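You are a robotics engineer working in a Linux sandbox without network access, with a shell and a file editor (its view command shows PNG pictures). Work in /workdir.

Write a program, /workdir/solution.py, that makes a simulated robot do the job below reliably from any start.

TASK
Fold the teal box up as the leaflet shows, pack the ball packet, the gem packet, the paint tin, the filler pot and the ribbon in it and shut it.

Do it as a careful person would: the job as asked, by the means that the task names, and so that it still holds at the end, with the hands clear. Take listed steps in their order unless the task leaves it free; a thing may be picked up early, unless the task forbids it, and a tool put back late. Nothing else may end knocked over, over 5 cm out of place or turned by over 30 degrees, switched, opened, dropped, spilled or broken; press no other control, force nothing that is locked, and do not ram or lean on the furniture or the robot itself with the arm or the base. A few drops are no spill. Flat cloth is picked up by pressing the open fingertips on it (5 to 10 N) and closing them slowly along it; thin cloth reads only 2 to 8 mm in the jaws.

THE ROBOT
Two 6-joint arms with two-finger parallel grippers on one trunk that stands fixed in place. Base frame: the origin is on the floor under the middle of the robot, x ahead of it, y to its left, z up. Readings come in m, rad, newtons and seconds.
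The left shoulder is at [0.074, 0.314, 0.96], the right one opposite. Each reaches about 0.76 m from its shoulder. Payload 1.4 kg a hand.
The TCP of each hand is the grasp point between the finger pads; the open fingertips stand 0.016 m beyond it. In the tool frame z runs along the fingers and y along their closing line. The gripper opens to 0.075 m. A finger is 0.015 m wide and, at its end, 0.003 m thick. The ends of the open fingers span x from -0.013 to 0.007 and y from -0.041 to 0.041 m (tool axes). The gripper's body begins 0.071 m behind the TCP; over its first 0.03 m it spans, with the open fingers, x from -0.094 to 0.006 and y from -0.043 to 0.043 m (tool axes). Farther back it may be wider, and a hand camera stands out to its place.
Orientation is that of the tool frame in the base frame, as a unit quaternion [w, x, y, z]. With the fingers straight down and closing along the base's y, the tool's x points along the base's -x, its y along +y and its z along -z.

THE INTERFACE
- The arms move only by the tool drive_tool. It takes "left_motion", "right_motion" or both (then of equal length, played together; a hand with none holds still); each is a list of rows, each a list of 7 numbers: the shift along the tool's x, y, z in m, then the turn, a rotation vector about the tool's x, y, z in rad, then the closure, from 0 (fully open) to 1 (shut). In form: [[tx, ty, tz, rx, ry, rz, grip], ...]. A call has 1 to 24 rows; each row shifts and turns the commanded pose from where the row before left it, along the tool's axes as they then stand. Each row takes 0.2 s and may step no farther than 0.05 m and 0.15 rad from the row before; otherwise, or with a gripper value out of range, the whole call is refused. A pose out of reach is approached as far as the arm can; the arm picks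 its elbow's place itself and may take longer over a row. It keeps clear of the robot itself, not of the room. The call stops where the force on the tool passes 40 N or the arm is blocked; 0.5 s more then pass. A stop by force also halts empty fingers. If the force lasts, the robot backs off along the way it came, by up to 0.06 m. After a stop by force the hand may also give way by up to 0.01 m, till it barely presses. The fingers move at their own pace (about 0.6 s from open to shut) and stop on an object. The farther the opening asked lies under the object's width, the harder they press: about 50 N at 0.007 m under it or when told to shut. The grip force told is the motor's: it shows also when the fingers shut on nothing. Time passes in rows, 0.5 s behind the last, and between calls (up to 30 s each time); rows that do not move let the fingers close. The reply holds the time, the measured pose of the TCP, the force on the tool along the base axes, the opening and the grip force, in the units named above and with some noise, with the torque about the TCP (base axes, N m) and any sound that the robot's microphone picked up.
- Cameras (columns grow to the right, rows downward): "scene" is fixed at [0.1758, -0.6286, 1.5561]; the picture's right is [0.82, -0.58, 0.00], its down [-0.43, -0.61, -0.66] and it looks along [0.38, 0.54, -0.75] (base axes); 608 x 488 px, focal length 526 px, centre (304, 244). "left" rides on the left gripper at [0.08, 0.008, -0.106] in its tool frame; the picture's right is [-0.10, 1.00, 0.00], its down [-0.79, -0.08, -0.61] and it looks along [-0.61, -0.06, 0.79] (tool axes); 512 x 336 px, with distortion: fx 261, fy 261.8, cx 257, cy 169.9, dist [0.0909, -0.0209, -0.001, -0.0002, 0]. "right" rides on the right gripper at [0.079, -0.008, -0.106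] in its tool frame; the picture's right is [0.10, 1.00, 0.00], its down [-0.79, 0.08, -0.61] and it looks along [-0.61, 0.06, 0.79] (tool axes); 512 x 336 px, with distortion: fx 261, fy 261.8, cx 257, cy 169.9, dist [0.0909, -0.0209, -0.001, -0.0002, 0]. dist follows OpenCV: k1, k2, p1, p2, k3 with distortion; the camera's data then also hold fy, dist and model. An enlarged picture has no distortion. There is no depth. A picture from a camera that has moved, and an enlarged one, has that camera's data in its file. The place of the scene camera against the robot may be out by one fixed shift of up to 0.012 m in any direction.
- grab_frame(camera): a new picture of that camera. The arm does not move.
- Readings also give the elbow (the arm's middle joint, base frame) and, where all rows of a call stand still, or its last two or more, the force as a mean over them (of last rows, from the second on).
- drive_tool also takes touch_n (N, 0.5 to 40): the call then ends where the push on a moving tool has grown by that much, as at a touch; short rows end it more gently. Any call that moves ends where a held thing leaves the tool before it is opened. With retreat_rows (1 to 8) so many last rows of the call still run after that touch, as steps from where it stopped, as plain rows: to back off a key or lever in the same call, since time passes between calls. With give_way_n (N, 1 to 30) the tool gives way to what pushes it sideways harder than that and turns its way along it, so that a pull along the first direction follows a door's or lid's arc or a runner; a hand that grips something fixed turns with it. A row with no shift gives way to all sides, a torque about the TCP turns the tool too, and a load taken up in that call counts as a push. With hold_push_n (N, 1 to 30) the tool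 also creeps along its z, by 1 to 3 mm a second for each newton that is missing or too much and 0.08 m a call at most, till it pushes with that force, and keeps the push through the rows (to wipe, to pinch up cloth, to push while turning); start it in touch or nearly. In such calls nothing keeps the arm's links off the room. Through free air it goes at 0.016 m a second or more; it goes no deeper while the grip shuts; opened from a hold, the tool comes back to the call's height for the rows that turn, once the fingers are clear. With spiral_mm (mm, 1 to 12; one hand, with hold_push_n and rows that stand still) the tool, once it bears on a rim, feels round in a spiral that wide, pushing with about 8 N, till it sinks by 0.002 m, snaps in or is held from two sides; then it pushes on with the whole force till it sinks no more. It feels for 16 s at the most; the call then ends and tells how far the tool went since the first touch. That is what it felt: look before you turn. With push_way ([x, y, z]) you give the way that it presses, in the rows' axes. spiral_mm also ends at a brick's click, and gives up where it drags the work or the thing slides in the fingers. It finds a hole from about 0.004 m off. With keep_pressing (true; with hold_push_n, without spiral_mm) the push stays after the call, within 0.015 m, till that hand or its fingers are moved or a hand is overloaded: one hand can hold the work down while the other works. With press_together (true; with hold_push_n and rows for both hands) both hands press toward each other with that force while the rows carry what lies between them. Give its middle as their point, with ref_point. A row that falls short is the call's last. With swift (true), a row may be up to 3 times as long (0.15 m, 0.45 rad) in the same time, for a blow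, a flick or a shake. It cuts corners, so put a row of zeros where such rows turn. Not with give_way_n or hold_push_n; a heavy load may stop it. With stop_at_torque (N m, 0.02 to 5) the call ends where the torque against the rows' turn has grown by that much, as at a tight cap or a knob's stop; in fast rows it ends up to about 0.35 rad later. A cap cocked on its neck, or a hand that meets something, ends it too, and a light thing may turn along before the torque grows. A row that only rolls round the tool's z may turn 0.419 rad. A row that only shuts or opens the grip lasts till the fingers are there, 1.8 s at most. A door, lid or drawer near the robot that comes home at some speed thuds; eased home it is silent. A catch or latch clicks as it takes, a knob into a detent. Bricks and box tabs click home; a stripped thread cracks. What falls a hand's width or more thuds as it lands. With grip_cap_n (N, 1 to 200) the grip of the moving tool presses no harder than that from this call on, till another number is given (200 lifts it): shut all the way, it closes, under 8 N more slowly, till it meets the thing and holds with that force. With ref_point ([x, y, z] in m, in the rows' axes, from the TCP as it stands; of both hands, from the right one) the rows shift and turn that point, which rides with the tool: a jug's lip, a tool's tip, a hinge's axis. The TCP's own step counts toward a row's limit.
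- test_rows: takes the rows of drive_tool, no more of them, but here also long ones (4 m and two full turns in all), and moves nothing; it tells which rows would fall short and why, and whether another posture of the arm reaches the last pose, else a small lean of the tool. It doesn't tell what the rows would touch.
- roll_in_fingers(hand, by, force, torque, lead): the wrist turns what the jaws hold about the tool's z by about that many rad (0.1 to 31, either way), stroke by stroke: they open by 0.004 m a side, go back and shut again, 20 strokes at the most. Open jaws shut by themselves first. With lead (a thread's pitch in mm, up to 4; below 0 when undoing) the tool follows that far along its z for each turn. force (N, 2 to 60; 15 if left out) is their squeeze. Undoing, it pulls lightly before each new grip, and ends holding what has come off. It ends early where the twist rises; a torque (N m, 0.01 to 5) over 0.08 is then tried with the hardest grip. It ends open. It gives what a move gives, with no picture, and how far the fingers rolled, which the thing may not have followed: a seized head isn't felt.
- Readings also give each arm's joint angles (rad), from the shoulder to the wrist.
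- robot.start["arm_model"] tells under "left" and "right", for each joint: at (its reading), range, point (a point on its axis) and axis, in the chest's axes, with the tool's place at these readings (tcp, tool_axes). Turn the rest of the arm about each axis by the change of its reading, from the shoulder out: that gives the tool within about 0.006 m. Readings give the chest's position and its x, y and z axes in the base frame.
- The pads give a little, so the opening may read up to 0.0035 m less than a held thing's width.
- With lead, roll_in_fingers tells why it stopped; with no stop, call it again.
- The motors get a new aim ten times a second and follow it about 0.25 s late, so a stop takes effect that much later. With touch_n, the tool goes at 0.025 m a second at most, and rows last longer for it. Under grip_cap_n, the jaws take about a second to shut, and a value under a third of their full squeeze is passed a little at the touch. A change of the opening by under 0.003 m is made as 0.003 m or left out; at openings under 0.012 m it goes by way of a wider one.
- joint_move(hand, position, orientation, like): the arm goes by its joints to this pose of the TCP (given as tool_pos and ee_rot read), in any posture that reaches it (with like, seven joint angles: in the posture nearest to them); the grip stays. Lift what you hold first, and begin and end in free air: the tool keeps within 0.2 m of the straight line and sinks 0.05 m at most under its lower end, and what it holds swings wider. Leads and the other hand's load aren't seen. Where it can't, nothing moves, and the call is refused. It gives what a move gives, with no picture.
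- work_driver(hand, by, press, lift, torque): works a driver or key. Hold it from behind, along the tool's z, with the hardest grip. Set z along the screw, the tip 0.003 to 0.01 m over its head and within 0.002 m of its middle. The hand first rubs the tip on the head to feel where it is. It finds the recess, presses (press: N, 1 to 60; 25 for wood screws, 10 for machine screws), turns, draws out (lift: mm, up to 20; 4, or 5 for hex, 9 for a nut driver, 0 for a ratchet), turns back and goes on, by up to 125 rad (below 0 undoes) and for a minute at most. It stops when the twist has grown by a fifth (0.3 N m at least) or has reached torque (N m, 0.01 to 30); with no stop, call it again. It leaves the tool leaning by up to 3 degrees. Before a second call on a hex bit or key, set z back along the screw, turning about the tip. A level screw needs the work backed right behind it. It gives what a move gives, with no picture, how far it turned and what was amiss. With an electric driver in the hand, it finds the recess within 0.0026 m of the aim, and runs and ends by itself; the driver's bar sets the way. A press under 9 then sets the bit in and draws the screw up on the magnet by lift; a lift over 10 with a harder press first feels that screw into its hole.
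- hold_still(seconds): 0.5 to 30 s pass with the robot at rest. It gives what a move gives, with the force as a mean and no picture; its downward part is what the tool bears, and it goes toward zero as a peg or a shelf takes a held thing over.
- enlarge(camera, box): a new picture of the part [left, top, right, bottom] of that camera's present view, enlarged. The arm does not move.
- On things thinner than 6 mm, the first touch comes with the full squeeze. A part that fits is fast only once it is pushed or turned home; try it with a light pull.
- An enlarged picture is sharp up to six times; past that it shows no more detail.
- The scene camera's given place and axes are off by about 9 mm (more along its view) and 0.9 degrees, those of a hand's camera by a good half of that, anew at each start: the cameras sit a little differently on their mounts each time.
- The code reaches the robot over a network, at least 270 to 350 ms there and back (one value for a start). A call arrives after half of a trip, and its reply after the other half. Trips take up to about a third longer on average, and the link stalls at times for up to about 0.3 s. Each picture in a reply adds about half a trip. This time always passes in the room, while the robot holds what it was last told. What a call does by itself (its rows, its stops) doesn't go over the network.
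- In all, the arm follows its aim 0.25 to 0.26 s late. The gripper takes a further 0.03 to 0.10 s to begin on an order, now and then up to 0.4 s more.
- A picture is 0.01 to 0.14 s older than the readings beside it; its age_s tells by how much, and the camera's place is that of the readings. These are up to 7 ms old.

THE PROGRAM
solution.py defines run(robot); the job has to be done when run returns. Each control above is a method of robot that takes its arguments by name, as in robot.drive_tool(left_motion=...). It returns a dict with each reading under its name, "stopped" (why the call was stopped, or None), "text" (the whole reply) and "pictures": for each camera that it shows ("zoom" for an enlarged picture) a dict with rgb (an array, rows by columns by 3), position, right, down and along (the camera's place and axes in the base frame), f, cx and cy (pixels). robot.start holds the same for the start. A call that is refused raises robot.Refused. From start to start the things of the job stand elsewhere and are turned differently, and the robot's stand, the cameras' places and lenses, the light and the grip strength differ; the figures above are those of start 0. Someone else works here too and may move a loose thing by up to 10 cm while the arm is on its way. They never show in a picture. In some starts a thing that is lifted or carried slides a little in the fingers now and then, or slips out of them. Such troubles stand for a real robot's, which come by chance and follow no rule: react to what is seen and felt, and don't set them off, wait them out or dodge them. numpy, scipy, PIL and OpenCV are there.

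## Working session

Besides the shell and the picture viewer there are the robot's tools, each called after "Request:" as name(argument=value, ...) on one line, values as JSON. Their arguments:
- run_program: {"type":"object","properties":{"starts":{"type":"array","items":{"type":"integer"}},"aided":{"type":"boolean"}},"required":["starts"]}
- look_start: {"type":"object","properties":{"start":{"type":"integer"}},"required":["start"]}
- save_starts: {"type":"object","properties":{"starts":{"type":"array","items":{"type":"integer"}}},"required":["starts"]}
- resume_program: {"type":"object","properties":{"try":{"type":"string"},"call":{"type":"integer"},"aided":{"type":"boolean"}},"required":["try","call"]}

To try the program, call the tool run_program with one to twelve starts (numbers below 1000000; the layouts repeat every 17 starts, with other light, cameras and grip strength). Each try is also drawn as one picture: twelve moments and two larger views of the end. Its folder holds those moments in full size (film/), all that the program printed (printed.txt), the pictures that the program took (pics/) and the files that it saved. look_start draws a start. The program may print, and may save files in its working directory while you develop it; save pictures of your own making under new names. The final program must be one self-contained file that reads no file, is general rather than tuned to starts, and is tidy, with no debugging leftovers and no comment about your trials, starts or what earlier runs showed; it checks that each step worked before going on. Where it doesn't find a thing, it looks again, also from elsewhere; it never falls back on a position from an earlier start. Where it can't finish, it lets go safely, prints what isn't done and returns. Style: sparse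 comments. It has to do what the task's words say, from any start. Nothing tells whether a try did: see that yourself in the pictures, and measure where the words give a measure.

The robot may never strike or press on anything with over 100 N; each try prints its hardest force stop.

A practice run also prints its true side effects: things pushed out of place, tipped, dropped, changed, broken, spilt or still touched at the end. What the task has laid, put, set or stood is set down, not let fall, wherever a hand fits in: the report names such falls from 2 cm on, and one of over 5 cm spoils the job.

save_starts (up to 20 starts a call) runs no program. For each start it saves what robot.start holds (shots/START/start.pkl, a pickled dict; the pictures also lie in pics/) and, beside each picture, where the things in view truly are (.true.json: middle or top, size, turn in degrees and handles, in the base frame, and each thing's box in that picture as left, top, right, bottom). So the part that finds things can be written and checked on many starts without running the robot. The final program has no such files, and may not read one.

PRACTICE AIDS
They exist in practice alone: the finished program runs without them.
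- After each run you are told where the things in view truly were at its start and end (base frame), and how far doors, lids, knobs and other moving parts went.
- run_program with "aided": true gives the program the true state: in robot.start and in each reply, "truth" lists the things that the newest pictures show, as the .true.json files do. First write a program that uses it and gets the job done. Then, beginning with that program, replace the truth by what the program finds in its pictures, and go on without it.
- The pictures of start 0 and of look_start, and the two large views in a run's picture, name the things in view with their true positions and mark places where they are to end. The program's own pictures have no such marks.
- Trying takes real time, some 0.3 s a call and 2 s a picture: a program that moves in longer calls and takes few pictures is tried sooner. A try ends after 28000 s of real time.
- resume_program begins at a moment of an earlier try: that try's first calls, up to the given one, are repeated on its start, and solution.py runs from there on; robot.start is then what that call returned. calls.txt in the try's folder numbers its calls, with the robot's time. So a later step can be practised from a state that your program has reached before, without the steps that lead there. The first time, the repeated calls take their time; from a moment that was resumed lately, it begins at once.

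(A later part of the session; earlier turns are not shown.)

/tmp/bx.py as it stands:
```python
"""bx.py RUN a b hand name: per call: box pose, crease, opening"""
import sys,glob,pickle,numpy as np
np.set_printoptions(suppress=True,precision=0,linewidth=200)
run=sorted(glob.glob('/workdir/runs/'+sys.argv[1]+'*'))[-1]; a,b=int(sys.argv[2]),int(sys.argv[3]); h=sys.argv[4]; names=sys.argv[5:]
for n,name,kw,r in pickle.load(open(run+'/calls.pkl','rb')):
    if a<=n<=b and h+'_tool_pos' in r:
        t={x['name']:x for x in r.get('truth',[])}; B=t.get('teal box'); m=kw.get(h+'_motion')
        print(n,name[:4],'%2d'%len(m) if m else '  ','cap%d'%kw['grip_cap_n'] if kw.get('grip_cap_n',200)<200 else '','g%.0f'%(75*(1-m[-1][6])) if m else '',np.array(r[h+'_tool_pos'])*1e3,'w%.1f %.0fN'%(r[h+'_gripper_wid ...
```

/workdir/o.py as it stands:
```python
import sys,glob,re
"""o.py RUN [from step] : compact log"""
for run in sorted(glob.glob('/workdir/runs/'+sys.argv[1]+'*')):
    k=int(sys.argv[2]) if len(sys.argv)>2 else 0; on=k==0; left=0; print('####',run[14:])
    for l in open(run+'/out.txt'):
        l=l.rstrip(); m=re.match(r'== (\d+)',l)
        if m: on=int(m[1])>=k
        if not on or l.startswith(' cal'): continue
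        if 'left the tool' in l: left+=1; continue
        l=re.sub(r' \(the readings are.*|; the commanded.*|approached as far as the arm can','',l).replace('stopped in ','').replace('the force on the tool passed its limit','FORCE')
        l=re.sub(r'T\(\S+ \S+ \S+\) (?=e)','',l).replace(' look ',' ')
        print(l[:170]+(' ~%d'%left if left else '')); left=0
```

```bash
cd /workdir && python3 /tmp/bx.py 076_start32 42 52 right "left side" | cut -c1-140; python3 /tmp/bx.py 076_start31 42 50 right "left side" | cut -c1-140;  for s in 40 41 50; do python3 o.py 077_start$s | grep -E "####|Trouble|broken| ! |^== (10|9|end)|Not done|folded" | cut -c1-130; grep -E " lag " runs/077_start$s/out.txt | awk '{printf "%.1f ", $3*1000}'; echo; done
```

```text
42 driv  1  g62 [470. -92. 760.] w61.9 0N [1. 0. 0.] (array([ 363., -133.,  741.]), 16, 0) [-0.0] 
43 driv  1  g62 [468. -92. 760.] w61.9 0N [-2.  0.  0.] (array([ 363., -133.,  741.]), 16, 0) [-0.0] 
44 driv  2  g62 [471. -91. 760.] w61.9 0N [-0.  0.  2.] (array([ 363., -133.,  741.]), 16, 0) [-0.0] 
45 driv  7  g62 [468. -88. 755.] w61.9 0N [ 0. -0. 20.] (array([ 363., -133.,  741.]), 16, 0) [-0.0] 
46 driv  6 cap8 g48 [469. -88. 754.] w54.3 5N [ 3.  0. 19.] (array([ 364., -133.,  742.]), 16, 0) [0.0] 
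47 driv  3  g50 [467. -89. 754.] w51.2 3N [ 4.  1. 20.] (array([ 364., -132.,  741.]), 16, 0) [0.0] 
48 driv  3  g47 [466. -89. 754.] w49.9 14N [ 5.  2. 19.] (array([ 364., -132.,  742.]), 16, 0) [0.2] 
49 driv 11 cap16 g42 [452. -94. 778.] w43.4 0N [ 0. -0.  1.] (array([ 359., -135.,  741.]), 17, 0) [3.9] STOP
50 driv  3 cap16 g42 [442. -93. 776.] w42.6 0N [ 2.  1. 10.] (array([ 358., -136.,  741.]), 17, 0) [3.9] 
51 hold      [442. -94. 776.] w42.6 0N [ 2.  2. 11.] (array([ 358., -136.,  741.]), 17, 0) [3.9] 
52 driv  7  g75 [449. -90. 785.] w74.1 0N [ 1.  0. 10.] (array([ 354., -136.,  741.]), 17, 0) [3.9] 
42 driv  1  g62 [ 508. -230.  759.] w62.0 0N [-3. -1.  3.] (array([ 400., -221.,  741.]), -4, 0) [-0.0] 
43 driv  1  g62 [ 508. -229.  760.] w62.0 0N [3. 0. 0.] (array([ 400., -221.,  741.]), -4, 0) [-0.0] 
44 driv  2  g62 [ 508. -229.  759.] w62.0 0N [2. 0. 3.] (array([ 400., -221.,  741.]), -4, 0) [-0.0] 
45 driv  7  g62 [ 507. -228.  755.] w61.6 0N [-6. -2. 24.] (array([ 400., -221.,  741.]), -4, 0) [-0.0] 
46 driv  6 cap8 g48 [ 506. -227.  754.] w51.2 9N [ 1.  1. 24.] (array([ 402., -221.,  741.]), -4, 0) [-0.0] 
47 driv  3  g47 [ 506. -228.  754.] w50.4 18N [ 4.  1. 24.] (array([ 402., -221.,  742.]), -4, 0) [0.4] 
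48 driv 11 cap16 g42 [ 491. -227.  768.] w48.4 14N [ 5. -1.  8.] (array([ 401., -221.,  741.]), -4, 0) [39.2] 
49 hold      [ 491. -227.  768.] w48.0 13N [ 5. -0. 10.] (array([ 401., -221.,  741.]), -4, 0) [39.2] 
50 driv  7  g75 [ 499. -227.  775.] w74.4 0N [ 1. -0. 11.] (array([ 399., -221.,  741.]), -3, 0) [18.5] 
#### 077_start40
  ! #322 heard: click, click
== 9 packing #595 t=1281
== 10 shutting the lid #736 t=1577
== end #808 t=1732 T(0.417 -0.032 1) back 88 nbe 90
-0.1 -7.3 -4.6 1.8 4.5 
#### 077_start41
  ! #134 row 2 (right hand): FORCE at 40 N
A pinch is broken off: row 2 (right hand): FORCE at 40 N
Trouble with the side walls: the box has been moved
  ! #384 heard: click, click
== 9 packing #611 t=1293
Trouble with the gem packet: the fingers have missed
== 10 shutting the lid #780 t=1641
Trouble with shutting the lid: the box has been moved
== end #872 t=1851 T(0.381 -0.019 3) back 88 nbe 90
0.7 -2.9 -1.7 0.1 0.1 
#### 077_start50
  ! #102 row 7 (right hand): FORCE at 40 N
A pinch is broken off: row 7 (right hand): FORCE at 40 N
  ! #140 row 7 (right hand): FORCE at 40 N
A pinch is broken off: row 7 (right hand): FORCE at 40 N
Trouble with the side walls: the box has been moved
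  ! #254 row 10 (right hand): FORCE at 40 N
A pinch is broken off: row 10 (right hand): FORCE at 40 N
Trouble with the side walls: the box has been moved
  ! #550 heard: click, click ~3
A pinch is broken off: the card isn't in the fingers
== 9 packing #764 t=1569
== 10 shutting the lid #910 t=1880
== end #985 t=2040 T(0.404 -0.041 0) back 88 nbe 90 fbe 90
0.2 -3.4 -1.2 4.8 7.2 
```

```bash
cd /workdir && ls && wc -l src/*.py && cat src/f_fold.py
```

```text
__pycache__
calls.py
cl.sh
dev.py
glib.py
lk.py
mk.py
o.py
o.sh
old
pics
runs
sheet.py
shots
solution.py
src
start0
sub.py
tlib.py
   150 src/a_kin.py
   119 src/b_box.py
   248 src/c_see.py
   285 src/d_arm.py
   184 src/e_watch.py
   224 src/f_fold.py
   301 src/g_build.py
   321 src/h_pack.py
   165 src/i_shut.py
    48 src/j_run.py
  2045 total


class Pinch:
    """Jaws that stand across a crease: one finger beside it, the other at the free panel's edge.

    A flat panel is rolled up a little by its edge, a half-raised one is hoisted into the jaws and turned,
    and a standing one is pushed over while its edge slides up the pad."""

    def __init__(self, box, crease, along, cam, goal=150):
        _, hinge, self.axis, outline = PANELS[crease]
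        self.box, self.cam, self.goal = box, cam, goal * RAD
        self.out = np.cross(Z, self.axis)
        self.hinge = hinge + np.abs(self.axis) * along
        self.length = (outline @ self.out[:2]).max() - hinge @ self.out
        self.start = max(0, box.fold[crease]) * RAD
        sliding = self.start > 52 * RAD and goal > 130 and crease != "far"
        self.way = "roll" if self.start < 12 * RAD else "slide" if sliding else "hoist"
        span = self.length * np.cos(self.start) + CARD / 2 * np.sin(self.start)
        self.inset = {"roll": 0.003, "hoist": 0.005, "slide": min(0.044, 0.071 - span)}[self.way]
        self.force = box.pose[:3, :3] @ {"roll": -24 * Z - 3 * self.out, "hoist": -7 * Z, "slide": -21 * Z}[self.way]
        self.upright = 0 if self.way != "roll" else -7 * RAD if crease == "far" else -4 * RAD
        self.wide = min(OPENING, self.inset + span + 0.006)
        self.side = -np.sign(np.cross(-Z, cam) @ self.out)

    def at(self, width):
        return TIP + Y * self.side * width / 2

    def pose(self, lean, width, height=0.0, sprung=0.0):
        """sprung is the share of its own slope that the lid still has."""
        point = self.hinge - self.inset * self.out + Z * CARD / 2
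        if point[1] < PANELS["back"][1][1]:
            point = apply(about(PANELS["back"][1], -X * sprung * self.box.fold["back"] * RAD), point)
        point[2] += height + 0.003 * max(0, np.sin(lean))
        return self.box.pose @ tool(np.sin(lean) * self.out - np.cos(lean) * Z, self.cam, point, self.at(width))

    def width(self, angle, lean):
        c, d, rest = CARD / 2, self.inset, angle - lean
        if rest < np.pi / 2:
            return self.length * np.cos(rest) + c * np.sin(rest) + d * np.cos(lean) - c * np.sin(lean)
        return (c + d * np.sin(angle) + c * np.cos(angle)) / np.sin(rest)

    def stroke(self, most):
        """Leans and openings that push a standing panel over."""
        goal = min(self.goal, np.arccos(np.clip((0.004 - self.inset * np.cos(most)) / self.length, -1, 1)) + most)
        angles = np.linspace(self.start, goal, 2 + int((goal - self.start) / (3 * RAD)))
        leans = np.clip((angles - max(self.start, 60 * RAD)) / 2.2, 0, most)
        return [(lean, self.width(angle, lean)) for angle, lean in zip(angles, leans)]

    def hoisted(self, angle):
        """Pose and opening of jaws that have the panel at this angle, its edge stuck to one pad."""
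        depth = min(self.length * np.sin(self.start) - CARD / 2, self.length / 2)
        a = min(angle, np.pi / 2)
        width = (depth * np.cos(a) + CARD) / np.sin(a)
        across = self.length * np.cos(a) + CARD / 2 * np.sin(a) - width / 2
        height = self.length * np.sin(max(self.start, min(a - 8 * RAD, 60 * RAD))) - depth
        point = self.hinge + across * self.out + Z * height
        return self.box.pose @ about(self.hinge, self.axis * (angle - a)) @ tool(-Z, self.cam, point), width

    def key_poses(self, lean):
        last = (self.hoisted((90 + lean) * RAD)[0] if self.way == "hoist"
                else (self.pose(lean * RAD, 0.06), self.force, self.at(0.06)))
        return [self.pose(0, OPENING, 0.08, 1), (self.pose(0, self.wide), self.force, self.at(self.wide)), last]


class Folder(Watch):
    """Folds single panels."""

    def __init__(self, robot):
        super().__init__(robot)
        self.held, self.lean = None, 0

    def seize(self):
        for _ in range(3):
            self.grip(self.right, 0)
            if 0.0003 < self.right.opening < 0.006:
                return
        raise Trouble("the card isn't in the fingers")

    def let_go(self, width=0.03, back=0.045):
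        self.grip(self.right, width)
        self.move(self.right, backed(self.right.want, back))
        self.drop_hold()

    def drop_hold(self):
        if self.held and not self.locked:
            self.box = self.box.folded(self.held[1])
        self.held = None

    @property
    def locked(self):
        return self.clicks >= 2

    def turn(self, pose, start, goal, rest):
        """Holds a seized panel bent for a while, and lets it back before letting go."""
        self.move(self.right, [pose(angle) for angle in np.linspace(start, goal, 16)], speed=0.08)
        self.wait(7)
        self.move(self.right, [pose(angle) for angle in np.linspace(goal, rest, 8)], speed=0.08)

    def roll(self, p, most):
        hand, lean = self.right, p.upright
        width = p.width(p.start, lean)
        self.move(hand, [p.pose(lean, width)] * 6, width - 0.008, p.force, p.at(width), cap=8)
        for _ in range(5):
            width = hand.opening
            self.move(hand, [p.pose(lean, width)] * 3, width - 0.004, p.force, p.at(width))
            if hand.squeeze > 14:
                break
        self.move(hand, [p.pose(most / 2, width), p.pose(most, width)], width - 0.009, p.force, p.at(width), turn=0.35, cap=16)
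        self.wait(6)
        self.release(p, most)

    def push_over(self, p, most):
        stroke = p.stroke(most)
        for part in (stroke[i:i + 12] for i in range(0, len(stroke), 12)):
            self.move(self.right, [p.pose(*way) for way in part], [width - 0.001 for _, width in part], p.force,
                      p.at(part[-1][1]), turn=0.15)
        self.wait(7)
        self.release(p, stroke[-1][0])

    def release(self, p, lean):
        widths = list(np.linspace(self.right.opening, OPENING, 5))
        self.move(self.right, [p.pose(lean, width) for width in widths], widths, 0.6 * p.force, self.right.at)
        self.move(self.right, [p.pose(lean, OPENING, 0.003), p.pose(0, OPENING, 0.006)])

    def hoist(self, p, most):
        angles = np.arctan(1 / np.linspace(1 / np.tan(p.start), 0.05, 12))
        low, high = ([p.hoisted(angle) for angle in part] for part in (angles[angles < 0.7], angles[angles >= 0.7]))
        if low:
            self.move(self.right, [pose for pose, _ in low], [width for _, width in low], p.force, speed=0.025)
        self.move(self.right, [pose for pose, _ in high], 0, 0.3 * p.force, speed=0.015, cap=15)
        self.move(self.right, self.right.want, cap=15)
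        self.seize()
        self.turn(lambda angle: p.hoisted(angle * RAD)[0], 90, min(p.goal / RAD, 90 + most / RAD), 85)
        self.grip(self.right, 0.04)

    def pinch(self, p):
        hand, lean = self.right, p.upright
        most = hand.easiest(range(57 if p.way == "hoist" else 36, 20, -3), p.key_poses, 0.035) * RAD
        slopes = np.linspace(1, 0, 5) if p.box.fold["back"] > 3 else [0]
        self.move(hand, p.pose(lean, p.wide, 0.058 if p.start > 0.2 else 0.03, slopes[0]), p.wide, settle=1)
        self.move(hand, [p.pose(lean, p.wide, 0.004, s) for s in slopes], speed=0.08, settle=2)
        self.move(hand, p.pose(lean, p.wide, -0.004), speed=0.03)
        try:
            self.move(hand, p.pose(lean, p.wide), force=p.force, at=p.at(p.wide))
            {"roll": self.roll, "hoist": self.hoist, "slide": self.push_over}[p.way](p, most)
        except Trouble as trouble:
            print(f"A pinch is broken off: {trouble}")
            self.move(hand, [raised(hand.want, 0.004)] * 3, min(OPENING, hand.opening + 0.03))
        shifts = [p.pose(0, 0, 0, s)[:3, 3] - p.pose(0, 0)[:3, 3] for s in slopes[::-1]]
        self.move(hand, [frame(None, shift) @ hand.want for shift in shifts], speed=0.08)
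        self.move(hand, [raised(hand.want, 0.03), p.pose(0, OPENING, 0.08, 1)], [hand.width, OPENING])

    def crease(self, name, site, least, wanted=0):
        """Bends a crease till it stays at the least angle, once more if it is short of the wanted one."""
        def plan():
            return Pinch(self.box, name, *site)

        for _ in range(12):
            self.hover(self.right, lambda: plan().pose(0, OPENING, 0.08, 1), OPENING)
            angle = self.box.fold[name]
            if angle >= max(least, wanted):
                return
            wanted *= angle < least
            self.unsure = {"back": (0, 36)} if self.box.fold["back"] > 3 and "back" in lineage(name) else {}
            self.unsure[name] = max(-4, angle - 15), 110
            self.pinch(plan())
        raise Trouble(f"the {name} panel doesn't stay up")

    def side_site(self, sides):
        options = [(side, (along, cam)) for along in (0, -0.04) for side in sides for cam in (-Y, Y)]
        return self.right.easiest(options, lambda o: Pinch(self.box, o[0], *o[1]).key_poses(33), 0.15)

    def side_grip(self, side, along, tilt, cam, angle=None):
        """The pose in the box's frame of a hand that holds a side wall by its faces."""
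        s = SIDES[side]
        grip = tool([-s * np.cos(tilt * RAD), np.sin(tilt * RAD), 0], cam, np.array([s * 0.1095, along, 0]))
        return Box(np.eye(4), {side: self.box.fold[side] if angle is None else angle}).frames[side] @ grip

    def take_side(self, grips, *poses):
        """Seizes a side wall in the easiest of these ways, given the poses that the box is to have."""
        def key_poses(how):
            grip = self.side_grip(*how, 89)
            return [backed(self.box.pose @ grip, 0.05)] + [T @ grip for T in (self.box.pose, *poses)]

        def entry(angle):
            return self.box.pose @ frame(self.side_grip(side, *how, angle)[:3, :3], self.side_grip(side, *how)[:3, 3])

        side, *how = self.right.easiest(list(itertools.product(*grips)), key_poses, 0.1)
        angle = self.right.easiest((None, 89, 100), lambda angle: [backed(entry(angle), 0.05)], 0.02)
        self.hover(self.right, lambda: backed(entry(angle), 0.05), 0.036)
        self.move(self.right, entry(angle), settle=1)
        self.seize()
        self.held = self.side_grip(side, *how, 89), {side: self.box.fold[side]}
        self.box = self.box.folded({side: 89})
        self.carry(np.eye(4))

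    def carry(self, *tilts, speed=0.06):
        """Moves the box in the right hand through these poses, given in the frame in which it lies."""
        self.move(self.right, [self.box.pose @ T @ self.held[0] for T in tilts], speed=speed, turn=5 * speed, settle=1)

    def slide(self, spot):
        self.box, self.home = self.box.moved(lying(*spot)), None
        self.carry(np.eye(4))

    def bring(self, spot, sides=tuple(SIDES)):
        """Slides the box to a spot by a side wall that stands."""
        self.home = None
        for _ in range(4):
            if self.lies_at(spot):
                self.home = spot
                return
            self.park(self.left)
            self.take_side([sides, (0, -0.04), (0, 20), (-Y, Y)], lying(*spot), raised(lying(*spot), 0.05))
            self.slide(spot)
            self.let_go()
            self.see(self.right)
        raise Trouble("the box can't be brought to a free spot")

    def flat_spot(self, support=0.045):
        return self.ground.spot((0.40, -0.17), support, [(-0.14, 0.147, -0.15, 0.15), (-0.09, 0.09, 0.15, 0.22),
                                                         (-0.06, 0.13, 0.22, 0.27), (-0.13, 0.135, -0.35, -0.15)])

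    def tray_spot(self, support=0.06):
        return self.ground.spot((0.39, -0.03), support, [(-0.095, 0.105, -0.15, 0.15), (-0.13, 0.135, -0.35, -0.15)])
```

```bash
cd /workdir && cat src/g_build.py
```

```text
def tipped(angle):
    return about(PANELS["back"][1] - Z * CARD / 2, X * angle * RAD)


class Builder(Folder):
    """Folds the box step by step."""

    HOLD = [["near"], [-0.03], (30, 20), (-Y, Y)]
    TRAY = {"front": 89.5, "top": 80, "inner": 99, "far": 89, "near": 89, "far front ear": 89.5, "near front ear": 89.5}

    def sides(self):
        for _ in range(3):
            flat = [side for side in ("far", "near") if self.box.fold[side] < 55]
            if len(flat) < 2:
                support = 0.09 if "near" in flat else 0.07 if flat else 0.045
                self.bring(self.flat_spot(support), [side for side in SIDES if side not in flat])
            if flat:
                self.crease(*self.side_site(flat), 60)
        # a far wall that leans out would hold its ear up in the inner wall's way
        for side, least, wanted in (("near", 64, 68), ("far", 68, 82)):
            if self.box.fold[side] < wanted:
                self.crease(*self.side_site([side]), least, wanted)

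    def gauge_left(self):
        self.park(self.right)
        self.study(self.left, 0.002)

    def astride(self, point, tilt, width=0.0, finger=0, lean=0):
        """A hand whose jaws close along the box's y, pointing back by tilt; finger 1 is the front one, -1 the other."""
        z = rot(-X * tilt * RAD) @ [np.sin(lean * RAD), 0, -np.cos(lean * RAD)]
        return self.box.pose @ tool(z, -X, np.array(point), TIP + Y * finger * width / 2 + X * 0.0005 * lean)

    def pin(self, x):
        """The left hand pins the blank's front end to the table."""
        def pose(height):
            return self.astride([x, 0.182, CARD + height], 41)

        self.hover(self.left, lambda: backed(pose(0.02), 0.1), 0)
        self.move(self.left, pose(0.008), settle=1)
        self.move(self.left, pose(-0.004), speed=0.03)
        self.move(self.left, pose(0), force=-12 * Z)
        say('pinned', (apply(inv(self.box.pose) @ self.left.pose, TIP) * 1e3))

    def unpin(self):
        self.move(self.left, self.left.want)
        self.move(self.left, backed(raised(self.left.want, 0.02), 0.1))

    def ear(self, name, least, goal):
        """Takes an ear by its faces from above and twists it in."""
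        side = PANELS[name][0]
        s, e = SIDES[side], PANELS[name][2][0]

        def pose(angle, tilt, upright=87):
            grip = tool([-s * np.cos(tilt * RAD), -e * np.sin(tilt * RAD), 0], Y * e * s, np.array([s * 0.1135, e * 0.1305, 0]))
            return self.box.folded({side: upright, name: angle}).frames[name] @ grip

        def entry(lead, tilt):
            angle = self.box.fold[name]
            return frame(pose(angle + lead, tilt)[:3, :3], pose(angle, tilt, self.box.fold[side])[:3, 3])

        def key_poses(how):
            return [backed(entry(*how), 0.06), entry(*how)] + [pose(angle, how[1]) for angle in (60, 105, goal)]

        for _ in range(4):
            lead, tilt = self.right.easiest(list(itertools.product((0, 12, 22, 30), (0, 10, 20))), key_poses)
            self.hover(self.right, lambda: backed(entry(lead, tilt), 0.06), 0.04)
            if self.box.fold[name] > least:
                return
            self.move(self.right, entry(lead, tilt), settle=1)
            self.unsure = {side: (55, 100), name: (0, 125)}
            self.grip(self.right, 0.015)
            self.seize()
            self.turn(lambda angle: pose(angle, tilt), self.box.fold[name] + lead, goal, 88)
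            self.let_go(0.026, 0.07)
            self.see(self.right)
            if self.box.fold[name] > least:
                return
        raise Trouble(f"the {name} doesn't stay in")

    def ears(self):
        self.bring(self.flat_spot())
        pinned = None
        for name, pin in (("far back ear", -0.055), ("near back ear", -0.055), ("far front ear", -0.055), ("near front ear", 0.055)):
            least, goal = (66, 132) if "front" in name else (76, 149)
            if self.box.fold[name] > least:
                continue
            if pin != pinned:
                if pinned:
                    self.aside()
                    self.unpin()
                self.pin(pin)
                pinned = pin
            self.ear(name, least, goal)
        if pinned:
            self.unpin()

    def aside(self):
        self.go(self.right, tool([0.25, 0, -1], -X, apply(self.box.pose, [-0.03, -0.12, 0.13])))

    def front(self):
        """The right hand lifts the blank's front end for the left to get under it and push the wall up."""
        def wedge(y, z):
            return self.astride([-0.01, y, z], 52)

        for _ in range(3):
            if self.box.fold["front"] > 35:
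                return
            self.bring(self.flat_spot())
            self.take_side(self.HOLD, self.box.pose @ tipped(10), lying(*self.tray_spot()))
            self.carry(tipped(10))
            self.go(self.left, wedge(0.23, 0.11), 0)
            self.move(self.left, wedge(0.215, 0.024), settle=1)
            self.move(self.left, wedge(0.168, 0.022), speed=0.05)
            self.carry(np.eye(4))
            self.unsure = {"front": (0, 75), "top": (0, 15)}
            arc = [(25, 0.078), (35, 0.07), (50, 0.06), (65, 0.048), (80, 0.042), (86, 0.04)]
            self.move(self.left, [wedge(0.09 + r * np.cos(a * RAD), r * np.sin(a * RAD)) for a, r in arc], speed=0.06, settle=1)
            self.move(self.right, self.right.want, force=4 * Y)
            self.move(self.left, self.left.want, force=-4 * Y)
            self.wait(6)
            self.move(self.right, self.right.want)
            self.move(self.left, [wedge(0.125, 0.045), wedge(0.19, 0.06), wedge(0.22, 0.13)], speed=0.08)
            self.park(self.left)
            self.let_go()
            self.see(self.right)
        raise Trouble("the front wall doesn't stay up")

    def top(self):
        """Takes the inner wall and the narrow top strip by their faces, so that only the strip's own crease can give."""
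        hand, depth, press = self.right, 0.142, 2 * Y - 6 * Z

        def pose(front, top):
            point = np.array([0.0004 * lean - 0.014, depth + 0.01 * np.sin(lean * RAD), 0])
            grip = tool([np.sin(lean * RAD), -np.cos(lean * RAD), 0], -X, point)
            return self.box.folded({"front": front, "top": top}).frames["top"] @ grip

        def path(*corners):
            return [pose(*angles) for a, b in zip(corners, corners[1:]) for angles in np.linspace(a, b, 7)[1:]]

        def overhang():
            return 0.06 * np.sin((slope - self.box.fold["front"] - self.box.fold["top"]) * RAD)

        def entry(distance):
            return pose(self.box.fold["front"], slope - self.box.fold["front"]) @ frame(None, [0, overhang() / 2, -distance])

        for _ in range(4):
            if self.box.fold["top"] > 42:
                return
            self.bring(self.flat_spot())
            least = max(60, self.box.fold["front"] + self.box.fold["top"])
            for lean, slope in sorted(itertools.product((0, 10, 20, 30), least + np.arange(0, 40, 10)),
                                      key=lambda way: way[0] + 1.5 * way[1]):
                if min(hand.ease(entry(0.075)), hand.ease(entry(0))) > 0.07:
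                    break
            self.hover(hand, lambda: entry(0.075), OPENING)
            start = self.box.fold["front"], slope - self.box.fold["front"]
            self.unsure = {"front": (10, 75), "top": (0, 90)}
            self.move(hand, entry(0), min(OPENING, abs(overhang()) + 0.024), settle=2)
            self.move(hand, pose(*start), 0.008, speed=0.015, settle=1)
            self.seize()
            self.move(hand, path(start, (26, min(slope - 26, 70)), (27, 76)), force=press, speed=0.06)
            say('top', lean, slope, hand.pose[2, 3] - hand.want[2, 3])
            # a hand that stays high has the front wall in its grip too
            if hand.pose[2, 3] > hand.want[2, 3] + 0.018:
                self.move(hand, path((27, 76), start), speed=0.08)
                depth += 0.003
            else:
                self.move(hand, path((27, 76), (25, 105)), force=press, speed=0.08)
                self.wait(7)
                self.move(hand, path((25, 105), (35, 58)), speed=0.08)
            self.let_go(0.04, 0.085)
            self.see(hand)
        raise Trouble("the wall's top doesn't stay bent")

    def clamp(self, height, width, tilt=0):
        """The left hand astride the front wall, with its front finger on the wall's outer face."""
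        def pose(lean, height, width, tilt=0):
            return self.astride([-0.01, 0.088, height], tilt, width, 1, lean)

        def key_poses(lean):
            return [pose(lean, 0.09, OPENING), (pose(lean, 0.02, 0.01), -30 * Z)]

        self.lean = self.left.easiest((0, 8, 14, 20), key_poses)
        return pose(self.lean, height, width, tilt)

    def roll_over(self):
        """One finger of the left hand stands the front wall up, the other folds the inner wall down behind it."""
        hand, before = self.left, self.box

        def push(front, height, tilt, width):
            wall = Box(np.eye(4), {"front": front}).frames["front"]
            return self.astride(apply(wall, [-0.01, 0.0865 + height / 1000, -CARD / 2]), tilt, width / 1000, 1, self.lean)

        down = self.clamp(0.02, 0.038, 4)
        width = np.interp(sum(before.fold[name] for name in ("front", "top", "inner")), (100, 160), (0.04, 0.062))
        point = apply(inv(before.pose) @ before.frames["inner"], [-0.01, 0.1845, -0.015 - CARD / 2])
        start = self.astride(point, 72 - 800 * width, width, -1, self.lean)
        self.go(hand, frame(None, [0, 0.02, 0.05]) @ start, width)
        self.move(hand, start, settle=1)
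        self.box, self.unsure = before.folded(self.TRAY), {"front": (20, 95)}
        self.rivals = [(before.fold, {"front": (20, 95), "top": (30, 130)})]
        self.move(self.right, self.right.want, force=2 * Y)
        for *way, forward, press in ((50, 45, 58, 56, 0, 0), (65, 42, 52, 56, 2, 0), (80, 41, 46, 55, 3, 0), (89, 41, 40, 55, 4, 0),
                                     (89, 42, 28, 56, 4, 0), (89, 42, 18, 56, 3, 0), (89, 38, 14, 55, 2, 3),
                                     (89, 30, 12, 50, 1, 6), (89, 25, 8, 44, 0, 7)):
            if way[0] > before.fold["front"]:
                self.move(hand, push(*way), way[-1] / 1000, -forward * Y - press * Z, speed=0.04)
                say('roll', way, (apply(inv(self.box.pose) @ hand.pose, TIP) - apply(inv(self.box.pose) @ hand.want, TIP)) * 1e3)
        self.move(self.right, self.right.want)
        # the front ears stand in the way till the inner wall has wedged them back
        for press in (7, 14, 21):
            if apply(hand.pose, TIP)[2] > TABLE + 0.027:
                self.move(hand, down, 0.038, -press * Z, speed=0.03)
                say('down', press, apply(hand.pose, TIP)[2])

    def lock_tabs(self):
        """Clamps the inner wall to the front wall and drags it down until its tabs click into their slots."""
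        hand = self.left
        self.move(hand, self.clamp(0.02, 0.04), 0.04, speed=0.03, settle=2)
        for width in (0.033, 0.026, 0.02, 0.014, 0.009, 0.005):
            self.move(hand, [self.clamp(0.02, width)] * 2, width, speed=0.03)
        self.wait(3)
        for squeeze, press in ((13, 26), (18, 32), (10, 26), (24, 36)):
            if not self.locked:
                self.move(hand, self.clamp(0.022, 0.012), 0.016, settle=1)
                self.grip(hand, 0, cap=squeeze)
                say('closed', hand.opening, hand.squeeze)
                self.move(hand, [self.clamp(0.02, 0.008)] * 4, 0, -press * Z, cap=squeeze)
                say('dragged', squeeze, press)
                self.move(hand, hand.want, 0, -8 * Z, cap=squeeze)
        self.move(hand, hand.want, 0.04, hand.force)
        self.move(hand, [self.clamp(0.02, 0.055), self.clamp(0.1, 0.055)], OPENING)

    def tray(self):
        for last in (False, False, True):
            if not self.locked:
                self.see(self.right)
                if not self.lies_at(self.tray_spot(), 0.03):
                    self.bring(self.flat_spot())
                if self.box.fold["front"] < 80 < self.box.fold["inner"]:
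                    self.box, self.unsure = self.box.folded({"top": 55}), {"inner": (0, 100)}
                self.take_side(self.HOLD, lying(*self.tray_spot()))
                self.slide(self.tray_spot())
                if self.box.fold["front"] < 80:
                    self.roll_over()
                else:
                    self.go(self.left, self.clamp(0.1, 0.055), OPENING)
                self.lock_tabs()
            if self.locked:
                self.box, self.unsure, self.rivals = self.box.folded(self.TRAY), {}, []
            self.park(self.left)
            if self.held:
                self.carry(np.eye(4))
                self.let_go()
            self.see(self.right)
            if self.locked or last and self.clicks and self.box.fold["front"] > 86:
                return
        raise Trouble("the tabs don't click")

    def back(self):
        """Tips the tray over its back edge, so that the table folds the back wall."""
        for _ in range(3):
            if self.box.fold["back"] > 12:
                return
            self.bring(self.tray_spot())
            self.take_side([["near"], [-0.03], [-25], [-Y]])
            most = self.right.easiest(range(88, 66, -4), lambda angle: [self.box.pose @ tipped(angle) @ self.held[0]], 0.02)
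            tilts = [tipped(angle) for angle in np.linspace(0, most, 13)]
            self.unsure = {"back": (0, 45)}
            self.carry(*tilts, speed=0.1)
            self.carry(*tilts[::-1], speed=0.1)
            self.let_go()
            self.see(self.right)
        raise Trouble("the back wall doesn't stay up")

    def hold_tray(self):
        """The left hand takes the front wall and holds the tray down."""
        self.hover(self.left, lambda: self.clamp(0.1, 0.05), OPENING)
        self.move(self.left, self.clamp(0.035, 0.03), 0.05, speed=0.08, settle=1)
        self.move(self.left, self.clamp(0.035, 0.009), 0.03, speed=0.05, settle=1)
        self.grip(self.left, 0.004)
        if not 0.005 < self.left.opening < 0.014:
            raise Trouble("the front wall isn't in the fingers")
        self.move(self.left, self.left.want, force=-7 * Z)

    def release_tray(self):
        self.move(self.left, self.left.want)
        self.move(self.left, [self.clamp(0.035, 0.03), self.clamp(0.1, 0.04)], 0.05)

    def wings(self):
        self.bring(self.tray_spot(0.082))
        self.park(self.right)
        self.hold_tray()
        for wing in ("far wing", "near wing"):
            if self.box.fold[wing] < 84:
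                self.crease(wing, (-0.235, -Y, 157), 84, 88)
        if self.box.fold["flap"] < 55:
            self.crease("flap", (-0.015, -X, 118), 55)
        self.release_tray()
```

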